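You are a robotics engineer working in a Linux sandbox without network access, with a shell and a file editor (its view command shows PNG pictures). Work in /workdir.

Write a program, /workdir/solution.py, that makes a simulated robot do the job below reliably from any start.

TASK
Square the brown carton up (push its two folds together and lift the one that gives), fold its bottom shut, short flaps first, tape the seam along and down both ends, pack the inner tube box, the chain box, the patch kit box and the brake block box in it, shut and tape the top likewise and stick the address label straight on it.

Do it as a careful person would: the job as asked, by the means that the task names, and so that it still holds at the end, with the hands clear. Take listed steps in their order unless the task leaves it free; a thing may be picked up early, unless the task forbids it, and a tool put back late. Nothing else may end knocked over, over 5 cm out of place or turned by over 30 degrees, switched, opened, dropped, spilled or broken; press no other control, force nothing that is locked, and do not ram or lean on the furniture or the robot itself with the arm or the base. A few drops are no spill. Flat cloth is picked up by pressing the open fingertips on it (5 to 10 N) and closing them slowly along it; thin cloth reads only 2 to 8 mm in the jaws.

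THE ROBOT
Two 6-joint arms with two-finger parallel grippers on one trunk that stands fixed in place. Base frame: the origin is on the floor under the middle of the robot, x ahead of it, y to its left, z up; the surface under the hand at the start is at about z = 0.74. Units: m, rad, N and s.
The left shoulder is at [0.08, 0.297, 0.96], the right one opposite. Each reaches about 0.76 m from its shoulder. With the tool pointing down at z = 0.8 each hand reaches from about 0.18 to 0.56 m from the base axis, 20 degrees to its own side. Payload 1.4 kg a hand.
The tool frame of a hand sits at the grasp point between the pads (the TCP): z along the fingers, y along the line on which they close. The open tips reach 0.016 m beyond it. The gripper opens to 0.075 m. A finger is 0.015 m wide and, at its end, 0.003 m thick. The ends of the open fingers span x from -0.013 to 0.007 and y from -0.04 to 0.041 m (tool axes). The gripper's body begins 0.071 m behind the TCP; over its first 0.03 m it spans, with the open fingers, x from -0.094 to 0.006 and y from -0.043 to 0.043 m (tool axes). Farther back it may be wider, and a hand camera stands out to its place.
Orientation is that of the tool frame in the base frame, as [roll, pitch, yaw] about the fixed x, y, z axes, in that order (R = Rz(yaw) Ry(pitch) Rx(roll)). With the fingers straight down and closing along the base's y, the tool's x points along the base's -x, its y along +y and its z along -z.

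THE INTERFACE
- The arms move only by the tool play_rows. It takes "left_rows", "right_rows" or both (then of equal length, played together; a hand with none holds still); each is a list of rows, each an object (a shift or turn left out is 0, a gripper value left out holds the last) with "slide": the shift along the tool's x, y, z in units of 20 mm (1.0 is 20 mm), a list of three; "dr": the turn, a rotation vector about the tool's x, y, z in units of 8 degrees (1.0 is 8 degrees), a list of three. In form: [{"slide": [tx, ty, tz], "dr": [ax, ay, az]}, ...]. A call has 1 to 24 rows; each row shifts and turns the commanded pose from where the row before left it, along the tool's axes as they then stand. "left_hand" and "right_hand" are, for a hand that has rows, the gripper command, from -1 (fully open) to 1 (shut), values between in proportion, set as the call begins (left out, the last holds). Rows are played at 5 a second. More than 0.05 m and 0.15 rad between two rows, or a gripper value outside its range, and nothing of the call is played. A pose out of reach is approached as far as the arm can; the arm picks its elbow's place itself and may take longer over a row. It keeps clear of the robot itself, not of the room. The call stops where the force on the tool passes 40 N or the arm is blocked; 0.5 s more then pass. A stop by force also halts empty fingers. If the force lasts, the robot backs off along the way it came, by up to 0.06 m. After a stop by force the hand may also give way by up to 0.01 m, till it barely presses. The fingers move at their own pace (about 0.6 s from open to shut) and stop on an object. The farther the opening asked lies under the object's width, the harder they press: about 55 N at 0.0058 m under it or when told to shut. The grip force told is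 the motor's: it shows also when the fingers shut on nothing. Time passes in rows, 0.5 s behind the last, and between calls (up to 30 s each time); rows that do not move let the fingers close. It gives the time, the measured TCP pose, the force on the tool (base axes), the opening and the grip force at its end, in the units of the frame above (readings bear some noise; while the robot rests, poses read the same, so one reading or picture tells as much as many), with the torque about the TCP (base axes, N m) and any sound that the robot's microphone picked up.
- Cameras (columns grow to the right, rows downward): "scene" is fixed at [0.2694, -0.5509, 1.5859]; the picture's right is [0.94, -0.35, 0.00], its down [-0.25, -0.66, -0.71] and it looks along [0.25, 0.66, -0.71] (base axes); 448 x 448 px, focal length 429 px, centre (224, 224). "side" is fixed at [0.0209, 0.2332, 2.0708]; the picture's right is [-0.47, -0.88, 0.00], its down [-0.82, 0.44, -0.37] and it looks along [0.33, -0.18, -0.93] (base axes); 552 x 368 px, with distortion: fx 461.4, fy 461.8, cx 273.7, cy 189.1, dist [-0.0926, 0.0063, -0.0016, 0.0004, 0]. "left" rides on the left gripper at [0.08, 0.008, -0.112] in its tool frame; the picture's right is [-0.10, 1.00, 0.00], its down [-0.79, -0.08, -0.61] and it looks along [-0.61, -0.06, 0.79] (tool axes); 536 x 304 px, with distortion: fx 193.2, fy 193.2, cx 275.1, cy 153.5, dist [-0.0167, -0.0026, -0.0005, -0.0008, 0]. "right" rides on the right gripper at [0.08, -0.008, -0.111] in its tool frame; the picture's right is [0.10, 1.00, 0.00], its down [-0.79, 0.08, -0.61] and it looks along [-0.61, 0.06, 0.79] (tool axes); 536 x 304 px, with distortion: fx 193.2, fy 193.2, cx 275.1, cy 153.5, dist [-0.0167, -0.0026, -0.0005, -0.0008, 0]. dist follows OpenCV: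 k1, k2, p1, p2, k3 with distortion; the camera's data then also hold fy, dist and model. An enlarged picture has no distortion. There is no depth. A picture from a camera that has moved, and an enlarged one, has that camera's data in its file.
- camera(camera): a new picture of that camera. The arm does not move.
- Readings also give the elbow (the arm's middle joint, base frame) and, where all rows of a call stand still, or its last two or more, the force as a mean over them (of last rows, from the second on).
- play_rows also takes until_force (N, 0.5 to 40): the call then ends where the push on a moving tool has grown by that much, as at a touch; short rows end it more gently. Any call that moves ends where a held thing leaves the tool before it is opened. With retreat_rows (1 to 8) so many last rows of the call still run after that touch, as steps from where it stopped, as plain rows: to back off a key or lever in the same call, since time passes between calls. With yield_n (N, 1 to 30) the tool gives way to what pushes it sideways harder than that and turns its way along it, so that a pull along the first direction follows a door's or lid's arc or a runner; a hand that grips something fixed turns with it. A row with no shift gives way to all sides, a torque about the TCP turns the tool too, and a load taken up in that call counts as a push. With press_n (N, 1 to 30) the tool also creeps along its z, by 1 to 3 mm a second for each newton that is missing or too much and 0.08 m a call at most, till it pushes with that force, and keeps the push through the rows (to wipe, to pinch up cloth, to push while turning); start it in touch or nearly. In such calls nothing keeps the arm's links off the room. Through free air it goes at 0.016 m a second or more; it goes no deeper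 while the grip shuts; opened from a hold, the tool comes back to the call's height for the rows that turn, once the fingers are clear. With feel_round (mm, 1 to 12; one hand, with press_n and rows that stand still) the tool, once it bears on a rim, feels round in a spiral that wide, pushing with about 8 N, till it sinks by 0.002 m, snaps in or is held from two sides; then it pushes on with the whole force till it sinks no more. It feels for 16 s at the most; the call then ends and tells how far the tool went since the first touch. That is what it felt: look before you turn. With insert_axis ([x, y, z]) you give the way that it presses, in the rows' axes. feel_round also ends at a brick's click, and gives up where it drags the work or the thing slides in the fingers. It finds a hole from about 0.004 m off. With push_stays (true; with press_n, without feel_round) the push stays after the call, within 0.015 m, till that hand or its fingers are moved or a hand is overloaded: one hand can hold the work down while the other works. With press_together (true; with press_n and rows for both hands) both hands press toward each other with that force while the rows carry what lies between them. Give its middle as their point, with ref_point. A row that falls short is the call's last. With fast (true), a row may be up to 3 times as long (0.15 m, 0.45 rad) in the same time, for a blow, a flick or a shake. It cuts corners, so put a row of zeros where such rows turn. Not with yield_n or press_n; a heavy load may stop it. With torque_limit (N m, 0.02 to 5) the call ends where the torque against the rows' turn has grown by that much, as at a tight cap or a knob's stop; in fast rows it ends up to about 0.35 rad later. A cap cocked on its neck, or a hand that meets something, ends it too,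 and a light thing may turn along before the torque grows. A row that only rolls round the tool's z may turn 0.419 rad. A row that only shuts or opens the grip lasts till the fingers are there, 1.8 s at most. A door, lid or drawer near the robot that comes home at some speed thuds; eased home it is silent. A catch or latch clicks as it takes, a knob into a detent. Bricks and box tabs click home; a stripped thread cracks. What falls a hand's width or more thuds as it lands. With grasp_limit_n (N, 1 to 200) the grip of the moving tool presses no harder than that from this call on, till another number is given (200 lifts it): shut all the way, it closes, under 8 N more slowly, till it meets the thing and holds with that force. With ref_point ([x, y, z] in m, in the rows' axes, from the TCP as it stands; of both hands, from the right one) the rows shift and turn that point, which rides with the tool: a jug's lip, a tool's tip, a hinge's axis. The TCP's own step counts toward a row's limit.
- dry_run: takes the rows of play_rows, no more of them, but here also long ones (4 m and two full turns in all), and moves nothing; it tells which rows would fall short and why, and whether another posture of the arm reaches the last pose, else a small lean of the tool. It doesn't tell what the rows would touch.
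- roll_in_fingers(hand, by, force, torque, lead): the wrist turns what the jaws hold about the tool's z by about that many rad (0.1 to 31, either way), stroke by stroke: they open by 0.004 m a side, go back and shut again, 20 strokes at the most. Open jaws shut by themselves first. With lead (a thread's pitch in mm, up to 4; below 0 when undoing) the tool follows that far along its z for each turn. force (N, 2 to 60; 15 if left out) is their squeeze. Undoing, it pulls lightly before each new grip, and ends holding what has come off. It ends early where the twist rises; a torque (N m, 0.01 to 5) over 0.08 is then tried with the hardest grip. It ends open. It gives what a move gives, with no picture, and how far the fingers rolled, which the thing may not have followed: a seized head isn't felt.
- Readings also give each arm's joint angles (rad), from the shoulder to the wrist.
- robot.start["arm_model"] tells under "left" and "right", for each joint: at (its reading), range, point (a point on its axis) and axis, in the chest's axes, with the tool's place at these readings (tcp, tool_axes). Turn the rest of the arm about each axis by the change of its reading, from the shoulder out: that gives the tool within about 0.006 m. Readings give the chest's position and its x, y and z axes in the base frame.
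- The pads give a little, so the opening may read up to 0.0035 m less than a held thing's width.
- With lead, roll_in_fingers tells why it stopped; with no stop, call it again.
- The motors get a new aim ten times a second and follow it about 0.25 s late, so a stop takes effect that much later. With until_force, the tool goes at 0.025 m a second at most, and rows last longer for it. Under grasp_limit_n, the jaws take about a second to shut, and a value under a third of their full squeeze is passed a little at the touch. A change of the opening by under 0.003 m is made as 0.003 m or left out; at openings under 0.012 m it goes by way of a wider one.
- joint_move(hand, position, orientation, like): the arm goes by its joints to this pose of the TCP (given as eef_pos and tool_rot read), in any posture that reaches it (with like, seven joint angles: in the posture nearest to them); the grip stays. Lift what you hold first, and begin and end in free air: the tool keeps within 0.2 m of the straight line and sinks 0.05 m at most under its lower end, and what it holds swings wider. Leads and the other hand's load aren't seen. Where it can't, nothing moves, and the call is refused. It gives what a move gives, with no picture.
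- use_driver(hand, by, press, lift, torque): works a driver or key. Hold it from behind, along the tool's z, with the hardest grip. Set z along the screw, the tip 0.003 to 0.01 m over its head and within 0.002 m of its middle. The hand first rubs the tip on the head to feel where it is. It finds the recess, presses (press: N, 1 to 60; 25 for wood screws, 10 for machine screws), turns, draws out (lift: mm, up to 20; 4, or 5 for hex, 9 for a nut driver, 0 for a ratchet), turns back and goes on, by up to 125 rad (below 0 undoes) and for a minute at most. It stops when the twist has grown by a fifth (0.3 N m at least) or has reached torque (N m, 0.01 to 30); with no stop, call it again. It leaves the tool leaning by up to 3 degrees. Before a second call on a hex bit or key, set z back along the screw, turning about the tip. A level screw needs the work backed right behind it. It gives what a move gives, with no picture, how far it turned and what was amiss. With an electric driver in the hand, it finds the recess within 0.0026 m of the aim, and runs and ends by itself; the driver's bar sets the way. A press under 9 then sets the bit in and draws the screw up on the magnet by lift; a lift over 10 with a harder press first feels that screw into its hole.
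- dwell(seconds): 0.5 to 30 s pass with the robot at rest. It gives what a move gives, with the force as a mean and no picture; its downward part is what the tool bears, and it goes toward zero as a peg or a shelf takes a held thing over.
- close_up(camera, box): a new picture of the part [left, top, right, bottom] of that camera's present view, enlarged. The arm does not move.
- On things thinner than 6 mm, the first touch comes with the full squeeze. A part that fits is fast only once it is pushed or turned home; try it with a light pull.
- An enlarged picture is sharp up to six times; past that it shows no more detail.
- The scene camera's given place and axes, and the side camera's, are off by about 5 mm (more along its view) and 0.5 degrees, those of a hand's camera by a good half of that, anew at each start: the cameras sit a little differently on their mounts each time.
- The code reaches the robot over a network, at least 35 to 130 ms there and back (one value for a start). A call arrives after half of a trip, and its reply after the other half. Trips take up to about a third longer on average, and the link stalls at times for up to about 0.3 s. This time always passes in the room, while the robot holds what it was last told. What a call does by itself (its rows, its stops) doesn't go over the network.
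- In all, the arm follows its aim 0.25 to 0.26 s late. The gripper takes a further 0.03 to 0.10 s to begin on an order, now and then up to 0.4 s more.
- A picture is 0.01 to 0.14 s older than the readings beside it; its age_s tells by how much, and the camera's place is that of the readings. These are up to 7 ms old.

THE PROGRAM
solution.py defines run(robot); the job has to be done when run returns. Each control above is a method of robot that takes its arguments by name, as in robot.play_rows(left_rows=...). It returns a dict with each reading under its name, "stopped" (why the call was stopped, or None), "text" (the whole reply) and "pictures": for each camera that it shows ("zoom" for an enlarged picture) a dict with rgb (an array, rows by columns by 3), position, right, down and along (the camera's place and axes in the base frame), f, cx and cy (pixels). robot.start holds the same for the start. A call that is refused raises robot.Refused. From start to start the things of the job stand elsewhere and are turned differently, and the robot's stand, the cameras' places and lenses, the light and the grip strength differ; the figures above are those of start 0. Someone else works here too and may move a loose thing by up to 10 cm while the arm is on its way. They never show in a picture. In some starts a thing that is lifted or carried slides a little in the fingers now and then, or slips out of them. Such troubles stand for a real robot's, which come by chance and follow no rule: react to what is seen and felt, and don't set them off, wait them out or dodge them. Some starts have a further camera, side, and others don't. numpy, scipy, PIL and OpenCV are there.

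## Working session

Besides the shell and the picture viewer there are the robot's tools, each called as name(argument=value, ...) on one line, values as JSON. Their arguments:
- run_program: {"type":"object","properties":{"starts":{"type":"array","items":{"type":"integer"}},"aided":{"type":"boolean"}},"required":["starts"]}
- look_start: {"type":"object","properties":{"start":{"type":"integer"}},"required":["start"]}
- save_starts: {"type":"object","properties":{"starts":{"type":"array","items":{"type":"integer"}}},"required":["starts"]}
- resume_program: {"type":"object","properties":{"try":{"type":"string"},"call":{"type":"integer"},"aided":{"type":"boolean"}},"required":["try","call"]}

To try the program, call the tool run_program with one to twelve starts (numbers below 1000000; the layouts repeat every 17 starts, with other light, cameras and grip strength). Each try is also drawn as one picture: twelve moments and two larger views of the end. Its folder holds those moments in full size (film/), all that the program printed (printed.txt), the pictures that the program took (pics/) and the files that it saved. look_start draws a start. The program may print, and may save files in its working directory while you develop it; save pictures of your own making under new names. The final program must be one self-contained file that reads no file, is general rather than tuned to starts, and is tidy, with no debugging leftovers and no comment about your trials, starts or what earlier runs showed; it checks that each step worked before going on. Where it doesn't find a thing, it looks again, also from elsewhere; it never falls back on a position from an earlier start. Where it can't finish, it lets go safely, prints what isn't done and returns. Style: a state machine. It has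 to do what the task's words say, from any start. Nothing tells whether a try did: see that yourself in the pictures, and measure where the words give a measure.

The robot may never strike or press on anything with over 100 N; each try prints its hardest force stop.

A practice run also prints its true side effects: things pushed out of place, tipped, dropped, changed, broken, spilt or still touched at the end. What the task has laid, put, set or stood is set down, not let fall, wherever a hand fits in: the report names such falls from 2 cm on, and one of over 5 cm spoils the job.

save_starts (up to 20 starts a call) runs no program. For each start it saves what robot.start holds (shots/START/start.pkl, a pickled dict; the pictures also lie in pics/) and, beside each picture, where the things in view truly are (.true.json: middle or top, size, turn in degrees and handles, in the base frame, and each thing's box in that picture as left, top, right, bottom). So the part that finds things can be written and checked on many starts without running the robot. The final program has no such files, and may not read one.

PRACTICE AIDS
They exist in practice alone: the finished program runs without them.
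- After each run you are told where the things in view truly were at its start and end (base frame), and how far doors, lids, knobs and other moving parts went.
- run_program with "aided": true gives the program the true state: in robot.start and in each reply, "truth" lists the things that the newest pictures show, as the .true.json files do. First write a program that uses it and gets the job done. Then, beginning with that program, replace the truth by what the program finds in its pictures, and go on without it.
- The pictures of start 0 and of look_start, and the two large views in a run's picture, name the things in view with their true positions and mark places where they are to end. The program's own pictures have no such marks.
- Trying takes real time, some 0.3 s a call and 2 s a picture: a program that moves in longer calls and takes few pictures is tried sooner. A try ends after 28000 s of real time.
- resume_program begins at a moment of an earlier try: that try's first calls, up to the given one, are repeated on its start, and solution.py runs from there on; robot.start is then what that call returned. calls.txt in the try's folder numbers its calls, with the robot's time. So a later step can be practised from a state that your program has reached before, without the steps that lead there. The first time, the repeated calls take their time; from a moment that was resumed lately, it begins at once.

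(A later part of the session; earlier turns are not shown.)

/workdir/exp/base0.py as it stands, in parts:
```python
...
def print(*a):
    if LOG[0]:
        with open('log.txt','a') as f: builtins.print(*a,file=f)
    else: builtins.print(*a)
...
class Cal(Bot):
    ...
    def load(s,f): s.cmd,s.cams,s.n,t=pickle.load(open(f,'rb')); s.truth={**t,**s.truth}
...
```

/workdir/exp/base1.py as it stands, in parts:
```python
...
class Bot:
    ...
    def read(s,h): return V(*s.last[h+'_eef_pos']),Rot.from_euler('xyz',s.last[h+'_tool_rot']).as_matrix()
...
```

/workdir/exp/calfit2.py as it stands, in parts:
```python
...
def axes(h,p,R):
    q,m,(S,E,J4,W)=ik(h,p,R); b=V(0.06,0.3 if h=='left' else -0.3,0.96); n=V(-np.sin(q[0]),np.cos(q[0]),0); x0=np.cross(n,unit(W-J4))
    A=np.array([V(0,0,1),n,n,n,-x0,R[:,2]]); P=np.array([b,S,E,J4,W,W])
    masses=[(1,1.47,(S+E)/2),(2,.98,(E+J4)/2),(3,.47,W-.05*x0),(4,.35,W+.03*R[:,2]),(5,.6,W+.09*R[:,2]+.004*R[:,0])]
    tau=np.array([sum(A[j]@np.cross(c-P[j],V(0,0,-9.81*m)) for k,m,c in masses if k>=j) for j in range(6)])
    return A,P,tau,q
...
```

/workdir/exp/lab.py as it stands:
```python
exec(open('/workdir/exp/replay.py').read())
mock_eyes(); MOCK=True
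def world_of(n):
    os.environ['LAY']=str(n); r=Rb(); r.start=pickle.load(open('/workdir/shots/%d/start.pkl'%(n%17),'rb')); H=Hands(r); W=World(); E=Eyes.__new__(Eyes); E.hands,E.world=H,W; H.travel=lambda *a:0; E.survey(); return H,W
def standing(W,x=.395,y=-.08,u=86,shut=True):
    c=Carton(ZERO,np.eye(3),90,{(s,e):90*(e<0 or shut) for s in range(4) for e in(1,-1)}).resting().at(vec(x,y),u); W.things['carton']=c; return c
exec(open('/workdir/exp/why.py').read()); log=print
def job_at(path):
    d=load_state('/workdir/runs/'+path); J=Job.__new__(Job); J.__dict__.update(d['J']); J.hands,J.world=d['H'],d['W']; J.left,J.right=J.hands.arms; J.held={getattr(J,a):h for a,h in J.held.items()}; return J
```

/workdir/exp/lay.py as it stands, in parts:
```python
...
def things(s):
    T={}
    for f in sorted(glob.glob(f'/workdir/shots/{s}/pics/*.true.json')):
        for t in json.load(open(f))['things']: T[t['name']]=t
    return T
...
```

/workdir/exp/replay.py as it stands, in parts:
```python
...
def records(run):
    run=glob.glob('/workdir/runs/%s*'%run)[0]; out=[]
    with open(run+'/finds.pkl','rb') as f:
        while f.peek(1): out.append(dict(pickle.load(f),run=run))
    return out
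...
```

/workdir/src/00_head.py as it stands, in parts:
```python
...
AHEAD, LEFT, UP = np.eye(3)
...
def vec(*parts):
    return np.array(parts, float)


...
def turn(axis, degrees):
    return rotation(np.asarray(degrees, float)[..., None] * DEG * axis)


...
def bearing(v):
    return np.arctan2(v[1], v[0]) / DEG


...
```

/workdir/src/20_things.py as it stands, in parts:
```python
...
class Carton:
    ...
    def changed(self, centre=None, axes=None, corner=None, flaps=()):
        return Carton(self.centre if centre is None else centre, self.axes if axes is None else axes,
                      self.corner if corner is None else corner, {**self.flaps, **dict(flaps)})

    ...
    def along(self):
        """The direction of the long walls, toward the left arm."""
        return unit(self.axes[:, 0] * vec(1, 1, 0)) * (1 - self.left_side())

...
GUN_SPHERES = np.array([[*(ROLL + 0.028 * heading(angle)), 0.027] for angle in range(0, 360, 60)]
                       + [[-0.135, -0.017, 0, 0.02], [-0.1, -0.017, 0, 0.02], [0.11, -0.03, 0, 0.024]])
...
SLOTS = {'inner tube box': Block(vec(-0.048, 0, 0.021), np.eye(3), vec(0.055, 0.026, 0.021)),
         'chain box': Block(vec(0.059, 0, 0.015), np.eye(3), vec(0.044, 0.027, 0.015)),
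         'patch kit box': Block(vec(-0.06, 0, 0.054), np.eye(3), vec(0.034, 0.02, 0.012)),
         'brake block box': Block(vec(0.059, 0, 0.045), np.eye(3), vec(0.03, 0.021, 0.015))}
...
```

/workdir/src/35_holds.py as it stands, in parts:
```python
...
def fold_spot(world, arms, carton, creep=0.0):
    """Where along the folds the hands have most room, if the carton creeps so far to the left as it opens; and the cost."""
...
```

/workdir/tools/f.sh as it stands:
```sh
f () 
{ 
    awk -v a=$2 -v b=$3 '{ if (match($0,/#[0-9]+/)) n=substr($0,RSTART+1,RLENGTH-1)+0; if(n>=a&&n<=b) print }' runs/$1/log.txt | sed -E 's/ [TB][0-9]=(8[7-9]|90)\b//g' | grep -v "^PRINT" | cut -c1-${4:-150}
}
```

```bash
cd /workdir; ls runs/104_start105 | head -20; sed -n 950,962p runs/104_start105/calls.txt | cut -c1-250; grep -h "held .* box slid" runs/*/log.txt | cut -c1-150 | tail -40; cat exp/dev.py | head -80
```

```text
calls.txt
film.png
finds.pkl
log.txt
printed.txt
solution.py
state1002.pkl
state1021.pkl
state1030.pkl
state1049.pkl
state1058.pkl
state1077.pkl
state1087.pkl
state1106.pkl
state1115.pkl
state1134.pkl
state1143.pkl
state1162.pkl
state1172.pkl
state1191.pkl
950 1699.7 s play_rows
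951 1699.8 s close_up
952 1699.9 s camera
953 1700.0 s camera
954 1701.9 s play_rows
955 1702.7 s play_rows
956 1703.7 s play_rows
957 1704.5 s play_rows
958 1705.5 s play_rows
959 1706.3 s joint_move
960 1707.1 s joint_move
961 1708.8 s play_rows
962 1714.3 s play_rows
#382 held inner tube box slid [ 2.  1. -8.] [ 0.3 -0.5  0.4] +5 +6 +2 yaw-0.9 tilt-0.7 | +3 -1 -3 yaw-0.4 tilt-0.8 |
#414 held chain box slid [-1. -0. -1.] [-0.   0.   0.1] +4 +2 +2 yaw-1.4 tilt-0.7 | +3 +2 -0 yaw-1.3 tilt-0.8 |
#446 held chain box slid [-1.  1.  3.] [ 0.  -0.7  0.5] -0 +4 -2 yaw-0.6 tilt-0.7 | +1 +2 +0 yaw-0.1 tilt-0.2 |
#476 held patch kit box slid [0. 0. 0.] [0. 0. 0.] +2 -0 +1 yaw-0.6 tilt+0.5 | +2 -0 +1 yaw-0.6 tilt+0.5 |
#504 held patch kit box slid [0. 0. 0.] [0. 0. 0.] +7 +3 +0 yaw-0.0 tilt-0.8 | +7 +3 +0 yaw-0.0 tilt-0.8 |
#532 held brake block box slid [ 0.  1. -0.] [0.1 0.1 0.2] +0 +3 +1 yaw-0.8 tilt-0.5 | +1 +2 +1 yaw-0.6 tilt-0.3 |
#564 held brake block box slid [-1.  0. -0.] [-0.   0.6  0. ] +4 +4 -2 yaw-0.6 tilt-0.7 | +4 +3 -3 yaw-0.6 tilt-0.4 |
#635 held inner tube box slid [  2.  -2. -10.] [ 0.3  6.8 -0.2] -0 +9 +9 yaw-1.7 tilt-4.7 | +2 -1 -0 yaw-1.8 tilt+1.5 |
#665 held chain box slid [-0. -0. -0.] [-0.  -0.3 -0. ] +1 +1 +0 yaw-0.0 tilt-0.6 | +1 +1 +0 yaw-0.1 tilt-0.5 |
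#698 held chain box slid [-3.  0.  0.] [-0.1  1.9  0.2] -1 +5 +1 yaw+0.7 tilt-1.6 | -1 +2 -1 yaw+0.8 tilt+0.3 |
#734 held patch kit box slid [-1. -1. -1.] [-0.   0.2 -0. ] -1 -1 +3 yaw-1.2 tilt+0.5 | +0 -2 +2 yaw-1.2 tilt+0.7 |
#777 held brake block box slid [0. 0. 0.] [0. 0. 0.] -3 +6 -2 yaw+0.1 tilt-0.5 | -3 +6 -2 yaw+0.1 tilt-0.5 |
#808 held brake block box slid [ 0. -0. -0.] [-0. -0.  0.] -1 +3 -2 yaw-0.0 tilt+0.2 | -1 +3 -2 yaw-0.0 tilt+0.2 |
#533 held inner tube box slid [-1.  2. -6.] [0.1 3.3 0.2] +4 +2 +5 yaw-1.2 tilt-1.9 | +2 -1 -1 yaw-1.0 tilt+1.3 |
#559 held chain box slid [-1. -2. -2.] [0.  0.4 0.4] +4 +1 +0 yaw-1.7 tilt+0.3 | +3 +2 -2 yaw-1.4 tilt+0.2 |
#590 held chain box slid [-0.  1. -0.] [-0.8  0.6  0.4] +2 +2 -0 yaw-0.2 tilt-0.9 | +3 +2 -1 yaw-0.3 tilt+0.2 |
#618 held patch kit box slid [ 1.  3. -3.] [ 0.2 -1.3  1. ] +2 +4 +1 yaw+0.0 tilt+1.0 | +4 +1 -2 yaw+1.0 tilt+2.3 |
#645 held patch kit box slid [-1. -0. -5.] [0.3 4.2 0.7] +3 -0 +4 yaw-1.0 tilt-2.9 | +3 -3 -2 yaw-0.2 tilt+1.2 |
#675 held brake block box slid [ 1. -4.  1.] [-0.2 24.  -0.8] +5 -4 -0 yaw-0.8 tilt-0.7 | +3 +0 -0 yaw-1.8 tilt+22.9 |
#685 held brake block box slid [-0.  0. -2.] [ -0.2 -21.8   2. ] +1 +2 -1 yaw-1.7 tilt-23.4 | +2 +0 -1 yaw+0.7 tilt-2.8 |
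#730 held brake block box slid [-2.  0. -3.] [  0.1 -11.    0.3] +0 +3 -0 yaw-1.7 tilt+0.7 | +0 +3 -4 yaw-1.5 tilt+11.7 |
#760 held brake block box slid [-0.  2.  2.] [-0.4  0.9 -0.5] -1 +5 -3 yaw-0.1 tilt-1.7 | +1 +3 -1 yaw-0.7 tilt-1.0 |
#686 held inner tube box slid [ 2.  1. -6.] [ 0.1  1.  -0.3] +5 +3 +4 yaw+0.7 tilt-1.7 | +4 -2 -1 yaw+0.4 tilt-1.0 |
#725 held chain box slid [-3.  0. -1.] [-0.2  1.3 -0.4] -3 -2 +5 yaw+0.5 tilt+0.0 | -4 -4 +3 yaw+0.0 tilt+0.3 |
#756 held chain box slid [-1.  0.  2.] [ 0.2 -1.  -0.4] +3 +4 -2 yaw+1.4 tilt-0.4 | +3 +2 -1 yaw+1.2 tilt-0.1 |
#789 held patch kit box slid [ 5. -1. -9.] [-0.   9.9 -0. ] +3 +6 +3 yaw+0.6 tilt-0.5 | +3 -4 -0 yaw+0.7 tilt+8.8 |
#794 held patch kit box slid [-10.  -1.   4.] [ -0.  -20.8   0.2] +4 +4 -4 yaw+0.7 tilt-9.8 | -6 +5 -4 yaw+0.8 tilt+10.9 |
#840 held patch kit box slid [ 4. -3. -8.] [0.3 2.  0.3] +1 +7 +3 yaw+0.2 tilt-0.7 | +4 -1 -1 yaw+0.6 tilt+1.0 |
#871 held brake block box slid [ 2. -0. -5.] [-0.2  3.9 -1.3] +2 +1 +2 yaw+1.0 tilt-1.1 | -1 -3 -2 yaw-0.3 tilt+2.3 |
#901 held brake block box slid [ 3.  2. -2.] [-0.1  0.1 -0.1] +1 +1 -2 yaw+1.3 tilt-0.7 | +3 +5 -2 yaw+1.2 tilt-0.6 |
# ---- dev helpers
from scipy.optimize import least_squares
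import pickle, builtins, traceback, time
np.set_printoptions(precision=3, suppress=True, linewidth=170)
def log(*a,**k):
    with open('log.txt','a') as f: builtins.print(*a,file=f,**k)
class Spy:
    def __init__(s,robot,n=0):
        s.r=robot; s.start=robot.start; s.Refused=robot.Refused; s.n=n; s.truth={}; s.now={}; s.see(robot.start)
    def see(s,r):
        if r.get('truth'): s.now={**({} if 'left_eef_pos' in r else s.now),**{t['name']:t for t in r['truth']}}; s.truth.update(s.now)
    def __getattr__(s,name):
        def f(**k):
            s.n+=1
            try: r=getattr(s.r,name)(**k)
            except s.Refused as e: log('   #%d refused'%s.n,e); raise
            s.see(r)
            known=('time_s','left_','right_','chest','left joints','right joints','stops so far','hardest press','stopped')
            ex=[l for l in r['text'].split('\n') if l and not l.startswith(known) and 'times; it has' not in l and l!='taken']
            if (ex or r['stopped']) and name!='dry_run': log('   #%d'%s.n,r['stopped'],ex)
            return r
        return f
NAMES=('left','back','right','front')
def true_carton(T,C):
    th=C.corner; fl={}
    for n in('left','right'):
        if 'brown carton %s wall'%n in T: th=T['brown carton %s wall'%n]['now']
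    if 'brown carton back wall' in T: th=180-T['brown carton back wall']['now']
    for i,n in enumerate(NAMES):
        for e,en in((TOP,'top'),(BOTTOM,'bottom')):
            t=T.get('brown carton %s %s flap'%(n,en))
            if t: fl[i,e]=t['now']
    mk=lambda x:C.changed(x[:3],rotation(x[3:])@C.axes,th,fl)
    def res(x):
        c=mk(x); o=[]
        for i,n in enumerate(NAMES):
            t=T.get('brown carton'+('' if n=='front' else ' %s wall'%n))
            if t: o+=list(c.wall(i).centre-t['centre'])
            for e,en in((TOP,'top'),(BOTTOM,'bottom')):
                t=T.get('brown carton %s %s flap'%(n,en))
                if t: o+=list(c.hinge(i,e)-t['pivot'])
        return np.r_[o,1e-4*x[3:],1e-4*(x[:3]-C.centre)]
    best=None
    for x0 in(ZERO,vec(0,1.5,0),vec(0,-1.5,0),vec(3,0,0),vec(0,0,3)):
        r=least_squares(res,np.r_[C.centre,x0])
        if best is None or r.cost<best.cost: best=r
        if r.cost<1e-4: break
    return mk(best.x)
def cstr(C): return '%.3f %.3f %.3f u%.0f z%.2f th%.0f '%(*C.centre,C.course(),C.axes[2,2],C.corner)+' '.join('%s%d=%.0f'%('TB'[e<0],i,a) for (i,e),a in C.flaps.items() if abs(a)>2)
def astr(H,arm):
    m=arm.measured(arm.aim.at)
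    return '%s %s err %s dq %s F %s w %.4f'%(arm.name[0],m.point,np.round((m.point-arm.aim.point)*1e3).astype(int),((arm.sent-arm.read)/DEG).round(1),arm.push(arm.aim.at).round(1),H.width(arm))
MOCK=False
class Unp(pickle.Unpickler):
    def find_class(s,m,n):
        return globals()[n] if n in globals() and not m.startswith(('numpy','scipy','builtins','collections')) else super().find_class(m,n)
def plain(o):
    "strip our classes, so that pickle need not import this module"
    t=type(o)
    if t.__name__ in globals() and globals()[t.__name__] is t and t.__module__==plain.__module__:
        return ('#',t.__name__,plain(tuple(o)) if isinstance(o,tuple) else plain(o.__dict__))
    if t is dict: return {k:plain(v) for k,v in o.items()}
    if t in(list,tuple): return t(plain(v) for v in o)
    return o
def rich(o):
    t=type(o)
    if t is tuple and len(o)==3 and isinstance(o[0],str) and o[0]=='#':
        c=globals()[o[1]]
        if issubclass(c,tuple): return c(*rich(o[2]))
        x=c.__new__(c); x.__dict__.update(rich(o[2]))
        if o[1]=='Hands': x.arms=(x.left,x.right)
        return x
    if t is dict: return {k:rich(v) for k,v in o.items()}
    if t in(list,tuple): return t(rich(v) for v in o)
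    return o
def load_state(f): return rich(pickle.load(open(f,'rb')))
class Dev:
    "experiment context"
    def __init__(s,robot,state):
        d=load_state(state) if state else dict(n=0,truth={},cams=robot.start['pictures'],C=(vec(.4,-.12,.746),np.array([[0,0,1.],[1,0,0],[0,1,0]]),2*DEG)); s.robot=Spy(robot,d['n'])
```

```bash
cd /workdir; source tools/f.sh; f 104_start107 40 145 200; cat > /tmp/t.py <<'EOF'
exec(open('/workdir/exp/lab.py').read())
J=job_at('104_start107/state68.pkl'); W=J.world
for k,t in W.things.items(): print(k,t.centre,round(bearing(t.axes[:,0])))
print(W.table_edge,[w.centre for w in W.walls], J.gun_home.centre)
g=W.things['gun']; print(g.centre+GUN_SPHERES[:,:3]@g.axes.T)
c=W.carton
for x in np.arange(.3,.47,.02):
    print('%.2f'%x,[ '%3.0f'%fold_spot(W,J.hands.arms,c.changed(vec(x,y,c.centre[2]),turn(UP,90-bearing(c.along()))@c.axes),.02)[1] for y in np.arange(-.3,-.08,.02)])
EOF
OMP_NUM_THREADS=1 python3 /tmp/t.py
```

```text
=== #47 lay_gun_ready t=104 cpu=30 
#51 take_gun gun [ 0.477 -0.416  0.769] 3 | off 5 sr 2.36/0.07 0s -1 -1 +0 yaw+0.8 
#58 held gun slid [ 2.  0. -1.] [ 0.1 -0.8  0.2] +4 -4 +2 yaw-0.4 tilt-0.1 | +6 -4 -0 yaw-0.2 tilt+0.6 |
#68 put_down gun [ 0.386 -0.553  0.769] 19 | off 3 sr 1.96/0.01 0s +5 -4 +0 yaw+0.3 
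=== #68 open_up t=155 cpu=32 
#78 slide_flat carton 0.415 -0.128 0.746 u92 z0.00 th2  | off 0 slr 5.60/0.03 0s +0 -1 -0 yaw+0.6 th-0  
#83 slide_flat carton 0.323 -0.246 0.746 u89 z-0.00 th2  | off 1 slr 6.47/0.02 0s +2 -3 +1 yaw+0.7 th+1  
#91 squeeze_folds carton 0.323 -0.246 0.747 u89 z0.00 th2  | off 0 slr 8.39/0.08 0s +2 -3 +1 yaw+0.9 th+1  
   felt 20.3
#118 squeeze_folds carton 0.324 -0.229 0.764 u87 z-0.00 th15  | off 21 slr 7.74/0.12 1s +5 -5 +10 yaw+1.6 th-5  <<<<14
#124 squeeze_folds carton 0.325 -0.221 0.784 u88 z-0.00 th30  | off 9 slr 8.13/0.05 0s +2 -3 +1 yaw+0.7 th+1  
=== #124 square_up t=229 cpu=36 
#131 square_up carton 0.325 -0.221 0.784 u88 z-0.00 th30  | off 1 slr 7.12/0.05 0s +2 -2 +1 yaw+0.6 th+1  
#141 square_up carton 0.328 -0.170 0.823 u87 z0.00 th80  | off 12 slr 8.09/0.08 1s +1 -3 -0 yaw+0.7 th-1  
=== #141 stand_up t=259 cpu=37 
TROUBLE no posture serves to work on the carton #141 ['stand_up:2170', 'best_of:595']
squeeze_plan left 66 of 16: 0:[0.7  0.   0.64] sph37/49 -1mm; 0:[0.02 0.   0.88] sph41/49 -10mm; 0:trunk* sph41/49 -3mm; 1:[0.7  0.   0.64] sph37/49 -1mm; 1:[0.02 0.   0.88] sph41/49 -8mm; 1:trunk* sp
squeeze_plan right 64 of 16: 2:trunk* sph37/49 -4mm; 3:trunk* sph37/49 -10mm; 4:trunk* sph37/49 -4mm
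=== #141 take_stock t=259 cpu=50 
carton [ 0.416 -0.128  0.746] 93
sign [ 0.737 -0.107  0.871] -26
feeder [0.599 0.233 0.776] -119
inner tube box [0.326 0.16  0.761] -46
chain box [0.319 0.285 0.755] 27
patch kit box [0.44  0.125 0.752] -43
brake block box [0.464 0.219 0.755] -113
label [0.577 0.244 0.815] -30
gun [ 0.386 -0.553  0.769] 19
0.21500000000000027 [array([ 0.  , -0.81,  1.  ]), array([0.  , 0.59, 1.  ])] [ 0.477 -0.416  0.769]
[[ 0.444 -0.522  0.769]
 [ 0.422 -0.504  0.769]
 [ 0.396 -0.513  0.769]
 [ 0.391 -0.541  0.769]
 [ 0.412 -0.559  0.769]
 [ 0.438 -0.55   0.769]
 [ 0.264 -0.614  0.769]
 [ 0.297 -0.602  0.769]
 [ 0.499 -0.545  0.769]]
0.30 [' 50', ' 50', ' 50', ' 50', ' 50', ' 50', ' 50', ' 50', ' 50', ' 50', ' 50']
0.32 [' 50', ' 50', '  1', '  1', ' 64', ' 68', ' 83', ' 50', ' 50', ' 50', ' 50']
0.34 [' 50', ' 50', ' 65', '  1', ' 65', ' 65', ' 68', ' 50', ' 50', ' 50', ' 50']
0.36 [' 50', ' 50', ' 79', ' 65', ' 66', ' 65', ' 67', ' 50', ' 50', ' 50', ' 50']
0.38 [' 50', ' 50', ' 82', ' 79', '129', ' 65', ' 66', ' 50', ' 50', ' 50', ' 50']
0.40 [' 50', ' 50', ' 82', ' 81', '129', ' 65', ' 66', ' 50', ' 50', ' 50', ' 50']
0.42 [' 50', ' 50', ' 50', ' 50', ' 50', ' 50', ' 50', ' 50', ' 50', ' 50', ' 50']
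0.44 [' 50', ' 50', ' 50', ' 50', ' 50', ' 50', ' 50', ' 50', ' 50', ' 50', ' 50']
0.46 [' 50', ' 50', ' 50', ' 50', ' 50', ' 50', ' 50', ' 50', ' 50', ' 50', ' 50']
```

```bash
cd /workdir; cat >> /tmp/t.py <<'EOF'
for x,y in((.38,-.2),(.38,-.18),(.38,-.24),(.36,-.24),(.36,-.22),(.40,-.2)):
    WHY.clear(); r=fold_spot(W,J.hands.arms,c.changed(vec(x,y,c.centre[2]),turn(UP,90-bearing(c.along()))@c.axes),.02); print(x,y,r); print(*['   '+w[:150] for w in WHY],sep='\n')
EOF
OMP_NUM_THREADS=1 python3 /tmp/t.py | tail -45; grep -n "UNFIT" src/*.py | cut -c1-170
```

```text
0.38 [' 50', ' 50', ' 82', ' 79', '129', ' 65', ' 66', ' 50', ' 50', ' 50', ' 50']
0.40 [' 50', ' 50', ' 82', ' 81', '129', ' 65', ' 66', ' 50', ' 50', ' 50', ' 50']
0.42 [' 50', ' 50', ' 50', ' 50', ' 50', ' 50', ' 50', ' 50', ' 50', ' 50', ' 50']
0.44 [' 50', ' 50', ' 50', ' 50', ' 50', ' 50', ' 50', ' 50', ' 50', ' 50', ' 50']
0.46 [' 50', ' 50', ' 50', ' 50', ' 50', ' 50', ' 50', ' 50', ' 50', ' 50', ' 50']
0.38 -0.2 (np.float64(0.0), np.float64(64.50364102094683))
   cost left 66 of 4: 3:[0.44 0.13 0.75] sph9/49 -11mm
   cost left 64 of 4: 3:[0.44 0.13 0.75] sph9/49 -4mm
   cost left 64 of 4: 3:[0.44 0.13 0.75] sph23/49 -4mm
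   cost left 65 of 4: 3:[0.33 0.16 0.76] sph27/49 -6mm; 3:[0.44 0.13 0.75] sph23/49 -4mm
   cost left 68 of 4: 3:[0.33 0.16 0.76] sph27/49 -17mm; 3:[0.44 0.13 0.75] sph23/49 -4mm
0.38 -0.18 (np.float64(0.0), np.float64(65.75689017896411))
   cost left 67 of 4: 3:[0.44 0.13 0.75] sph9/49 -12mm
   cost left 66 of 4: 3:[0.44 0.13 0.75] sph9/49 -12mm
   cost left 66 of 4: 3:[0.33 0.16 0.76] sph27/49 -10mm; 3:[0.44 0.13 0.75] sph9/49 -8mm
   cost left 69 of 4: 3:[0.33 0.16 0.76] sph27/49 -20mm; 3:[0.44 0.13 0.75] sph23/49 -4mm
   cost left 108 of 4: 0:[0.33 0.16 0.76] sph8/49 -7mm; 1:[0.33 0.16 0.76] sph8/49 -0mm; 2:[0.33 0.16 0.76] sph8/49 -0mm; 3:[0.33 0.16 0.76] sph27/49 -22
0.38 -0.24 (np.float64(0.03), np.float64(79.19628031484021))
   cost right 81 of 4: 0:[ 0.42 -0.53  0.77] sph20/49 -9mm; 0:[ 0.42 -0.53  0.77] sph16/49 -18mm; 0:[ 0.42 -0.53  0.77] sph19/49 -9mm; 1:[ 0.42 -0.53  0.
   cost right 81 of 4: 0:[ 0.42 -0.53  0.77] sph20/49 -9mm; 0:[ 0.42 -0.53  0.77] sph16/49 -18mm; 0:[ 0.42 -0.53  0.77] sph16/49 -18mm; 1:[ 0.42 -0.53  0
   cost right 81 of 4: 0:[ 0.42 -0.53  0.77] sph20/49 -7mm; 0:[ 0.42 -0.53  0.77] sph17/49 -18mm; 0:[ 0.42 -0.53  0.77] sph16/49 -11mm; 1:[ 0.42 -0.53  0
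   cost right 81 of 4: 0:[ 0.42 -0.53  0.77] sph20/49 -4mm; 0:[ 0.42 -0.53  0.77] sph17/49 -18mm; 0:[ 0.42 -0.53  0.77] sph17/49 -18mm; 1:[ 0.42 -0.53  0
   cost right 79 of 4: 0:[ 0.42 -0.53  0.77] sph20/49 -0mm; 0:[ 0.42 -0.53  0.77] sph20/49 -8mm; 0:[ 0.42 -0.53  0.77] sph17/49 -10mm; 1:[ 0.42 -0.53  0.
0.36 -0.24 (np.float64(0.03), np.float64(65.2261351976821))
   cost right 81 of 4: 0:[ 0.42 -0.53  0.77] sph20/49 -9mm; 0:[ 0.42 -0.53  0.77] sph17/49 -16mm; 0:[ 0.42 -0.53  0.77] sph16/49 -18mm; 1:[ 0.42 -0.53  0
   cost right 81 of 4: 0:[ 0.42 -0.53  0.77] sph20/49 -6mm; 0:[ 0.42 -0.53  0.77] sph17/49 -18mm; 0:[ 0.42 -0.53  0.77] sph17/49 -13mm; 1:[ 0.42 -0.53  0
   cost right 81 of 4: 0:[ 0.42 -0.53  0.77] sph20/49 -3mm; 0:[ 0.42 -0.53  0.77] sph17/49 -15mm; 0:[ 0.42 -0.53  0.77] sph17/49 -17mm; 1:[ 0.42 -0.53  0
   cost right 78 of 4: 0:[ 0.42 -0.53  0.77] sph20/49 -6mm; 0:[ 0.42 -0.53  0.77] sph20/49 -9mm; 1:[ 0.42 -0.53  0.77] sph20/49 -4mm; 1:[ 0.42 -0.53  0.7
   cost right 65 of 4: 0:[ 0.42 -0.53  0.77] sph18/49 -4mm; 0:[ 0.42 -0.53  0.77] sph20/49 -5mm
0.36 -0.22 (np.float64(0.03), np.float64(66.1345884813773))
   cost left 64 of 4: 3:[0.44 0.13 0.75] sph23/49 -0mm
   cost right 78 of 4: 0:[ 0.42 -0.53  0.77] sph19/49 -8mm; 0:[ 0.42 -0.53  0.77] sph19/49 -8mm; 1:[ 0.42 -0.53  0.77] sph19/49 -0mm; 1:[ 0.42 -0.53  0.7
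   cost left 64 of 4: 3:[0.44 0.13 0.75] sph23/49 -4mm
   cost right 65 of 4: 0:[ 0.42 -0.53  0.77] sph20/49 -7mm; 0:[ 0.42 -0.53  0.77] sph19/49 -3mm
   cost left 64 of 4: 3:[0.44 0.13 0.75] sph23/49 -2mm
   cost right 78 of 4: 0:[ 0.42 -0.53  0.77] sph20/49 -8mm; 0:[ 0.42 -0.53  0.77] sph20/49 -8mm; 1:[ 0.42 -0.53  0.77] sph20/49 -0mm; 1:[ 0.42 -0.53  0.7
   cost left 65 of 4: 3:[0.33 0.16 0.76] sph27/49 -6mm
   cost right 64 of 4: 0:[ 0.42 -0.53  0.77] sph20/49 -3mm; 0:[ 0.42 -0.53  0.77] sph20/49 -3mm
   cost left 65 of 4: 3:[0.33 0.16 0.76] sph27/49 -8mm
0.4 -0.2 (np.float64(0.015), np.float64(64.71946660960312))
   cost left 65 of 4: 3:[0.44 0.13 0.75] sph8/49 -7mm
   cost left 66 of 4: 3:[0.44 0.13 0.75] sph9/49 -11mm
   cost left 65 of 4: 3:[0.44 0.13 0.75] sph9/49 -7mm
   cost left 64 of 4: 3:[0.44 0.13 0.75] sph23/49 -4mm
   cost left 64 of 4: 3:[0.33 0.16 0.76] sph27/49 -3mm; 3:[0.44 0.13 0.75] sph23/49 -4mm
src/30_plan.py:41:UNFIT = 50.0    # a plan that costs this much breaks a joint stop or runs into something
src/30_plan.py:88:    cost = 15 * np.maximum(0.3 - slack, 0) ** 2 + UNFIT * (slack < 0.03) + stage.cost
src/30_plan.py:89:    worth = np.argsort(cost)[:max(20, np.sum(cost < UNFIT))]
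src/30_plan.py:92:    return q, cost + 4000 * np.maximum(0.015 - gap, 0) ** 2 + UNFIT * (gap < 0)
src/30_plan.py:124:    if cost >= UNFIT:
src/30_plan.py:133:        if best[1] <= cost + enough or best[0] and cost >= UNFIT:
src/35_holds.py:73:        return None, UNFIT
src/35_holds.py:225:        cost += plan()[1] if cost < UNFIT else UNFIT
src/35_holds.py:285:        for slope in range(-10, 36, 5) if start < UNFIT else (20,):
src/35_holds.py:398:    return best_of([(place, 50 * apart(place, home) + UNFIT * (place.centre[0] < min(home.centre[0], world.table_edge + 0.07))
src/35_holds.py:461:    return all(step() < UNFIT for step in steps)
src/55_eyes.py:154:        q, chosen = q[cost < min(cost.min() + 0.5, UNFIT)], [arm.solve(arm.aim)]
src/60_steps.py:77:            within_reach = laying_plan(self.world, self.hands.arms, carton, self.held[self.left].hold)[1] < UNFIT
src/60_steps.py:321:        if fold_spot(world, hands.arms, world.carton)[1] >= UNFIT:
src/60_steps.py:385:            return pose, 0 if self.carrying_cost(carton, pose, tip) < UNFIT and self.workable(pose) else UNFIT
src/60_steps.py:398:            return pose, 0 if truing_plan(world, hands.arms, world.carton, pose)[1] < UNFIT and self.workable(pose) else UNFIT
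src/60_steps.py:506:        self.take_gun(TAPING_HOLDS, costs + 0.1 * np.minimum(maximum_filter1d(costs, 3), UNFIT))    # the hold may come out askew
src/60_steps.py:607:        if pack_plan(world, self.hands.arms, name)[1] >= UNFIT:
src/60_steps.py:666:        goal = best_of([(pose, laying_plan(world, hands.arms, pose, hold)[1] + UNFIT * (not world.has_room_for(pose)))
```

```bash
cd /workdir; source tools/f.sh; f 104_start106 1000 1052 200; for r in 104_start105 104_start106 103_start103 102_start100 101_start100; do echo $r; grep "roll #" runs/$r/log.txt | awk '{$1="";print}' | cut -c1-90 | grep -v " 79\. "; done
```

```text
#1005 tape carton 0.395 -0.085 0.792 u84 z1.00 th88 | off 2 sl 3.91/0.11 0s -1 +0 +0 yaw-0.1 th+1 T3-5 
#1008 held gun slid [-2. -1. 14.] [-0.2  0.9 -2.8] +7 -4 +6 yaw-11.9 tilt-1.8 | -6 -1 +1 yaw-5.8 tilt-1.0 |
   #1012 None ['heard: rip, rip']
   roll #1012 [-0.126 -0.02  79.     4.     0.   ] [-115.   -6.   -8.]
   roll #1013 [-0.126 -0.003 79.     2.5    0.   ] [-108.   -8.   11.]
   roll #1014 [-0.121  0.003 79.     2.5    0.   ] [-99.  -6.  15.]
   roll #1015 [-0.116  0.009 79.     2.5    0.   ] [-93.  -6.  20.]
   #1016 None ['heard: rip, rip']
   roll #1016 [-0.015  0.012 92.     1.    -4.5  ] [-12.   0.  14.]
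=== #1016 tape_far_end t=1886 cpu=162 
#1019 tape_far_end carton 0.395 -0.085 0.792 u84 z1.00 th88 | off 3 s 1.52/0.03 0s -2 -2 +0 yaw+0.4 th+0 T3-8 
   #1020 None ['heard: rip, rip, rip']
   #1021 None ['heard: rip, rip, rip']
   roll #1021 [ 0.085  0.012 30.     0.5   -4.   ] [89.  2.  7.]
#1029 tape_far_end carton 0.395 -0.085 0.792 u84 z1.00 th88 | off 1 sl 3.75/0.08 0s -1 -2 +0 yaw+0.6 th+1 T1-6 T3-13 <<<<13
   roll #1031 [ 0.122  0.008 30.     0.    -1.   ] [123.   2.   7.]
   roll #1032 [ 0.126 -0.005 30.     0.     0.   ] [126.   2.   0.]
   roll #1033 [ 0.126 -0.005 30.     0.     0.   ] [129.   2.  -1.]
   #1034 None ['heard: rip']
   roll #1034 [ 0.126 -0.06  36.     0.     0.   ] [125. -23.  -9.]
TROUBLE the roller did not get down the end wall #1034 ['tape_far_end:2322']
l [ 0.343 -0.055  0.838] err [-5  7 -7] dq [-0.4  1.3  1.3  2.1  3.7  1.1] F [ -0.3   0.3 -14.2] w 0.0000
r [0.427 0.036 0.836] err [23 -2 53] dq [-0.6  1.7 -0.9 -1.  -6.7  9.9] F [ -1.1  -5.2 -13. ] w 0.0220
=== #1034 take_stock t=1926 cpu=163 
   #1037 None ['right hand out of reach, approached as far as the arm can: row 3 (row 3: the arm would meet the other arm; short by 0.007 m and 0.0 rad)']
   #1041 None ['heard: snap']
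#1045 held gun slid [-1.  1.  3.] [ 0.5 -5.8  3.9] +11 -1 +7 yaw-1.6 tilt-4.0 | +7 +3 +16 yaw+2.5 tilt-1.8 |
   #1051 stopped in row 1 (right hand): the force on the tool passed its limit at 40 N (the readings are from after the stop); the commanded pose is now the measured one []
104_start105
 #311 [-0.015 0.012 92. 1. -4.5 ] [-7. -2. 15.]
 #318 [ 0.085 0.012 0. 0.5 -4. ] [86. 2. 9.]
 #326 [ 0.122 0.008 0. 0. -1. ] [123. 3. 7.]
 #327 [ 0.126 -0.005 0. 0. 0. ] [125. 3. 4.]
 #328 [ 0.126 -0.005 0. 0. 0. ] [131. 2. -1.]
 #329 [ 0.126 -0.06 6. 0. 0. ] [132. -3. -47.]
 #434 [-0.015 0.012 92. 1. -4.5 ] [-6. -2. 15.]
 #441 [ 0.085 0.012 0. 0.5 -4. ] [85. 2. 11.]
 #450 [ 0.122 0.008 0. 0. -1. ] [123. 2. 6.]
 #451 [ 0.126 -0.005 0. 0. 0. ] [128. 1. -2.]
 #452 [ 0.126 -0.06 6. 0. 0. ] [130. 1. -64.]
 #873 [-0.015 0.012 92. 1. -4.5 ] [-9. -1. 13.]
 #880 [ 0.085 0.012 20. 0.5 -4. ] [86. -1. 9.]
 #888 [ 0.122 0.008 20. 0. -1. ] [125. 0. 3.]
 #889 [ 0.126 -0.005 20. 0. 0. ] [122. -0. 3.]
 #890 [ 0.126 -0.005 20. 0. 0. ] [131. 1. -4.]
 #891 [ 0.126 -0.06 26. 0. 0. ] [132. -1. -61.]
104_start106
 #293 [-0.015 0.012 92. 1. -4.5 ] [-9. -1. 16.]
 #300 [ 0.085 0.012 0. 0.5 -4. ] [85. 1. 8.]
 #308 [ 0.122 0.008 0. 0. -1. ] [122. 2. 8.]
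 #309 [ 0.126 -0.005 0. 0. 0. ] [125. 2. 3.]
 #310 [ 0.126 -0.005 0. 0. 0. ] [130. 2. -2.]
 #311 [ 0.126 -0.06 6. 0. 0. ] [130. -5. -48.]
 #1016 [-0.015 0.012 92. 1. -4.5 ] [-12. 0. 14.]
 #1021 [ 0.085 0.012 30. 0.5 -4. ] [89. 2. 7.]
 #1031 [ 0.122 0.008 30. 0. -1. ] [123. 2. 7.]
 #1032 [ 0.126 -0.005 30. 0. 0. ] [126. 2. 0.]
 #1033 [ 0.126 -0.005 30. 0. 0. ] [129. 2. -1.]
 #1034 [ 0.126 -0.06 36. 0. 0. ] [125. -23. -9.]
103_start103
 #439 [-0.015 0.012 92. 1. -4.5 ] [-12. 3. 6.]
 #445 [ 0.085 0.012 25. 0.5 -4. ] [84. 1. 14.]
 #455 [ 0.122 0.008 25. 0. -1. ] [126. 1. 3.]
 #456 [ 0.126 -0.005 25. 0. 0. ] [127. 2. -4.]
 #457 [ 0.126 -0.06 31. 0. 0. ] [128. 2. -59.]
102_start100
101_start100grep: runs/101_start100/log.txt: No such file or directory
```

```bash
cd /workdir; cat exp/replay.py; cat > /tmp/t.py <<'EOF'
exec(open('/workdir/exp/replay.py').read())
for run in('104_start105','104_start106'):
    f=open('/workdir/runs/%s/finds.pkl'%run,'rb'); last={}
    while True:
        try: r=pickle.load(f)
        except EOFError: break
        for n in SLOTS:
            t=r['truth'].get(n)
            if t and r['n']>500:
                s='%s tilt %.0f yaw %.0f'%(np.round(t['centre'],3),t['tilt'],t['yaw'])
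                if last.get(n)!=s and t['centre'][2]<.83 and t['centre'][1]<.03: print(run,r['n'],r.get('who'),n,s)
                last[n]=s
EOF
OMP_NUM_THREADS=1 python3 /tmp/t.py | head -50
```

```text
import sys,time,pickle,glob,json,os
exec(''.join(open(f).read() for f in sorted(glob.glob('/workdir/src/*.py'))+['/workdir/exp/dev.py']))
def draw(p,blocks,reach=None,creased=True,rgb=None,k=1):
    im=np.uint8(np.dstack([np.clip(p.image*60+128,0,255)]*3)) if rgb is None else rgb[...,::-1].copy(); im=cv2.resize(im,None,fx=k,fy=k)
    pts=edges_of(blocks)[0]; u,d=p.project(pts); ok=p.shows(u,d)&(d<p.depths(u,blocks)+.002)
    cv=cv2.resize(np.uint8(p.arms.reshape(int(np.ceil(p.size[0]/4)),-1).T<2),im.shape[1::-1],interpolation=0); im[...,0]=np.where(cv,150,im[...,0])
    for a in u[ok]: cv2.circle(im,tuple(np.int32((a+.5)*k)),1,(0,0,255),-1)
    if reach:
        for a in p.match(blocks,reach,creased).pixels: cv2.circle(im,tuple(np.int32((a+.5)*k)),0,(0,255,0),-1)
    return im
def show(ims,cols,scale=1):
    h,w=max(i.shape[0] for i in ims),max(i.shape[1] for i in ims); M=np.zeros((h*-(-len(ims)//cols),w*cols,3),np.uint8)
    for j,i in enumerate(ims): M[j//cols*h:j//cols*h+i.shape[0],j%cols*w:j%cols*w+i.shape[1]]=i
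    cv2.imwrite('/workdir/view/a.png',cv2.resize(M,None,fx=scale,fy=scale,interpolation=cv2.INTER_AREA))
class Rb: pass
def load_survey(path):
    R,T,T0=pickle.load(open(path,'rb')); r=Rb(); r.start={**R[0][2],'pictures':{n:d for n,d,_ in R[:3]}}; H=Hands(r); W=World(); E=Eyes(H,W); cams={c.name:c for c in E.cameras.values()}; P=[]
    for n,d,rep in R: H.note(rep); P.append(Picture(cams[n],d,H)); P[-1].rgb=cv2.undistort(d['rgb'],np.r_[np.c_[np.diag(P[-1].focal),P[-1].middle],[UP]],np.array(d.get('dist',np.zeros(5))))
    E.learn_tints(P); return E,P,T
exec(open('/workdir/exp/aid.py').read())
def records(run):
    run=glob.glob('/workdir/runs/%s*'%run)[0]; out=[]
    with open(run+'/finds.pkl','rb') as f:
        while f.peek(1): out.append(dict(pickle.load(f),run=run))
    return out
@lru_cache(None)
def pic_files(run):
    F=sorted((f for f in glob.glob(run+'/kept/*.png') if '/000_' not in f),key=lambda f:int(os.path.basename(f).split('_')[0])); N=[int(l.split()[0]) for l in open(run+'/calls.txt') if 'camera' in l or 'close_up' in l]
    return dict(zip(N[::-1],F[::-1]))
def scene_of(rec):
    r=rich(rec); H=Hands.__new__(Hands); H.left,H.right=H.arms=tuple(r['arms']); now=[a.read for a in H.arms]; H.note(r['pictures'][0][3]); E=eyes_from(r['eyes'],H,r['world']); cams={c.name:c for c in E.cameras.values()}; P=[]
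    for name,n,d,rep in r['pictures']:
        H.note(rep); f=pic_files(r['run'])[n] if n else r['run']+'/kept/000_%s.png'%name; rgb=cv2.imread(f)[...,::-1]; p=Picture(cams[name],dict(d,rgb=rgb),H)
        p.rgb=cv2.undistort(rgb,np.r_[np.c_[np.diag(p.focal),p.middle],[UP]],np.array(d.get('dist',np.zeros(5)))); P.append(p)
    for a,q in zip(H.arms,now): a.read=q
    return r,E,P
PAINT=np.uint8([(90,150,200),(60,80,100),(170,170,170),(255,255,255),(0,0,0),(255,80,0),(0,200,0),(0,255,255),(0,0,255),(200,0,200),(0,128,255)])
def crop(p,im,X,rad,n=170):
    u,d=p.project(X); h=rad*p.focal[0]/d; k=n/2/h; return cv2.warpAffine(im,np.array([[k,0,n/2-k*u[0]],[0,k,n/2-k*u[1]]]),(n,n),flags=cv2.INTER_LINEAR),lambda q:(q-u)*k+n/2
def detail(p,X,rad,models,n=170):
    a,f=crop(p,p.rgb[...,::-1].copy(),X,rad,n); b,_=crop(p,PAINT[p.shares.argmax(0)],X,rad,n)
    for B,c in zip(models,((0,0,255),(0,255,0))):
        u,d=p.project(edges_of(B)[0])
        for q in f(u[p.shows(u,d)&(d<p.depths(u,B)+.002)]): cv2.circle(a,tuple(np.int32(q+.5)),int(n>250),c,-1)
    return a,b
104_start105 542 pack inner tube box [ 0.398 -0.147  0.768] tilt 0 yaw 86
104_start105 598 pack inner tube box [ 0.398 -0.146  0.769] tilt 5 yaw 86
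104_start105 598 pack chain box [ 0.409 -0.046  0.781] tilt 27 yaw 86
104_start105 653 pack inner tube box [ 0.398 -0.148  0.768] tilt 0 yaw 86
104_start105 653 pack chain box [ 0.409 -0.047  0.762] tilt 0 yaw 86
104_start105 653 pack patch kit box [ 0.393 -0.16   0.801] tilt 0 yaw -94
104_start105 769 pack brake block box [ 0.403 -0.051  0.792] tilt 0 yaw 86
104_start105 789 fold_short_flaps patch kit box [ 0.393 -0.159  0.801] tilt 0 yaw -94
104_start105 810 fold_long_flaps inner tube box [ 0.396 -0.148  0.768] tilt 0 yaw 86
104_start105 810 fold_long_flaps chain box [ 0.408 -0.047  0.762] tilt 0 yaw 86
104_start105 810 fold_long_flaps patch kit box [ 0.391 -0.16   0.801] tilt 0 yaw -95
104_start105 810 fold_long_flaps brake block box [ 0.402 -0.052  0.792] tilt 0 yaw 85
104_start105 827 fold_long_flaps chain box [ 0.407 -0.047  0.762] tilt 0 yaw 86
104_start105 827 fold_long_flaps brake block box [ 0.401 -0.052  0.792] tilt 0 yaw 85
104_start105 843 hold_seam inner tube box [ 0.397 -0.149  0.768] tilt 0 yaw 85
104_start105 843 hold_seam chain box [ 0.41  -0.048  0.762] tilt 0 yaw 85
104_start105 843 hold_seam patch kit box [ 0.392 -0.16   0.801] tilt 0 yaw -95
104_start105 843 hold_seam brake block box [ 0.404 -0.052  0.792] tilt 0 yaw 85
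104_start105 898 None brake block box [ 0.404 -0.053  0.792] tilt 0 yaw 85
104_start105 981 take_stock inner tube box [ 0.4   -0.15   0.768] tilt 0 yaw 86
104_start105 981 take_stock chain box [ 0.41  -0.049  0.762] tilt 0 yaw 86
104_start105 981 take_stock patch kit box [ 0.395 -0.162  0.801] tilt 0 yaw -94
104_start105 981 take_stock brake block box [ 0.405 -0.054  0.792] tilt 0 yaw 86
104_start106 695 pack inner tube box [ 0.388 -0.125  0.768] tilt 0 yaw -95
104_start106 766 pack inner tube box [ 0.388 -0.125  0.769] tilt 5 yaw -94
104_start106 766 pack chain box [ 0.399 -0.025  0.78 ] tilt 26 yaw -94
104_start106 849 pack inner tube box [ 0.388 -0.127  0.768] tilt 0 yaw -94
104_start106 849 pack chain box [ 0.398 -0.027  0.762] tilt 0 yaw -95
104_start106 849 pack patch kit box [ 0.389 -0.143  0.801] tilt 0 yaw 86
104_start106 910 pack brake block box [ 0.395 -0.037  0.792] tilt 0 yaw 86
104_start106 953 fold_long_flaps inner tube box [ 0.385 -0.128  0.768] tilt 0 yaw -95
104_start106 953 fold_long_flaps chain box [ 0.397 -0.027  0.762] tilt 0 yaw -96
104_start106 953 fold_long_flaps patch kit box [ 0.386 -0.144  0.801] tilt 0 yaw 85
104_start106 953 fold_long_flaps brake block box [ 0.394 -0.037  0.792] tilt 0 yaw 85
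104_start106 960 pinch patch kit box [ 0.386 -0.143  0.801] tilt 0 yaw 85
104_start106 969 fold_long_flaps inner tube box [ 0.385 -0.127  0.768] tilt 0 yaw -95
104_start106 969 fold_long_flaps brake block box [ 0.394 -0.036  0.792] tilt 0 yaw 85
104_start106 985 hold_seam inner tube box [ 0.387 -0.128  0.768] tilt 0 yaw -96
104_start106 985 hold_seam chain box [ 0.399 -0.028  0.762] tilt 0 yaw -96
104_start106 985 hold_seam patch kit box [ 0.387 -0.144  0.801] tilt 0 yaw 85
104_start106 985 hold_seam brake block box [ 0.396 -0.037  0.792] tilt 0 yaw 85
104_start106 1045 None inner tube box [ 0.384 -0.13   0.768] tilt 0 yaw -97
104_start106 1045 None chain box [ 0.399 -0.031  0.762] tilt 0 yaw -97
104_start106 1045 None patch kit box [ 0.384 -0.146  0.801] tilt 0 yaw 83
104_start106 1045 None brake block box [ 0.395 -0.04   0.792] tilt 0 yaw 84
104_start106 1117 take_stock inner tube box [ 0.4   -0.132  0.768] tilt 0 yaw -92
104_start106 1117 take_stock chain box [ 0.406 -0.032  0.762] tilt 0 yaw -93
104_start106 1117 take_stock brake block box [ 0.404 -0.041  0.792] tilt 0 yaw 88
104_start106 1148 take_stock inner tube box [ 0.425 -0.129  0.768] tilt 0 yaw -85
104_start106 1148 take_stock chain box [ 0.419 -0.028  0.762] tilt 0 yaw -85
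```

```bash
cd /workdir; source tools/f.sh; awk '{ if (match($0,/#[0-9]+/)) n=substr($0,RSTART+1,RLENGTH-1)+0; if(n>=580&&n<=615) print }' runs/104_start105/log.txt | cut -c1-200; sed -n 586,603p runs/104_start105/calls.txt; cat > /tmp/t.py <<'EOF'
exec(open('/workdir/exp/replay.py').read())
for r in records('104_start105'):
    if r['n'] in(598,600,588):
        print(r['n'])
        for k,t in r['truth'].items():
            if ('box' in k or 'wall' in k or 'bottom' in k) and r['n']==598 or k=='chain box': print('  ',k,{a:b for a,b in t.items() if a in('centre','tilt','yaw','now','size','top')})
EOF
OMP_NUM_THREADS=1 python3 /tmp/t.py | head -50
```

```text
#587 pack carton 0.395 -0.102 0.792 u85 z1.00 th90 B0=90 B1=90 B2=90 B3=90 | off 1 slr 2.81/0.12 0s +2 +1 +0 yaw+0.2 th+0 T2-4 
#590 held chain box slid [-0.  1. -0.] [-0.8  0.6  0.4] +2 +2 -0 yaw-0.2 tilt-0.9 | +3 +2 -1 yaw-0.3 tilt+0.2 |
#598 pack carton 0.395 -0.103 0.792 u85 z1.00 th90 B0=90 B1=90 B2=90 B3=90 | off 0 slr 3.15/0.17 0s +2 +1 +0 yaw+0.1 th+0 T2-4 
#600 pack chain box [ 0.403 -0.044  0.762] 86 | off 4 sr 0.74/0.10 0s +1 +0 -19 yaw+0.3 <<<<19
=== #601 pack t=1143 cpu=98 
#609 take_box patch kit box [0.497 0.063 0.752] 14 | off 5 slr 0.63/0.05 0s +3 -1 +0 yaw-1.2 
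586 1124.3 s camera
587 1124.4 s camera
588 1125.0 s close_up
589 1125.1 s camera
590 1125.2 s camera
591 1129.2 s play_rows
592 1130.0 s play_rows
593 1131.6 s play_rows
594 1133.2 s play_rows
595 1137.2 s play_rows
596 1137.3 s close_up
597 1137.5 s camera
598 1137.6 s camera
599 1138.2 s close_up
600 1138.3 s camera
601 1143.3 s play_rows
602 1148.5 s play_rows
603 1152.7 s play_rows
598
   inner tube box {'centre': [0.398, -0.146, 0.769], 'size': [0.11, 0.052, 0.042], 'yaw': 86.0, 'tilt': 5}
   chain box {'centre': [0.409, -0.046, 0.781], 'size': [0.088, 0.054, 0.03], 'yaw': 86.0, 'tilt': 27}
   patch kit box {'centre': [0.5, 0.062, 0.752], 'size': [0.068, 0.04, 0.024], 'yaw': 15.0, 'tilt': 0}
   brake block box {'centre': [0.51, 0.15, 0.755], 'size': [0.06, 0.042, 0.03], 'yaw': -72.0, 'tilt': 0}
   brown carton back wall {'centre': [0.32, -0.098, 0.792], 'now': 90.2}
   brown carton left wall {'centre': [0.41, 0.007, 0.792], 'now': 89.8}
   brown carton right wall {'centre': [0.392, -0.216, 0.792], 'now': 89.8}
   brown carton back bottom flap {'centre': [0.36, -0.101, 0.742], 'now': 90.2}
   brown carton front bottom flap {'centre': [0.442, -0.108, 0.742], 'now': 90.2}
600
   chain box {'centre': [0.409, -0.046, 0.781], 'size': [0.088, 0.054, 0.03], 'yaw': 86.0, 'tilt': 27}
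```

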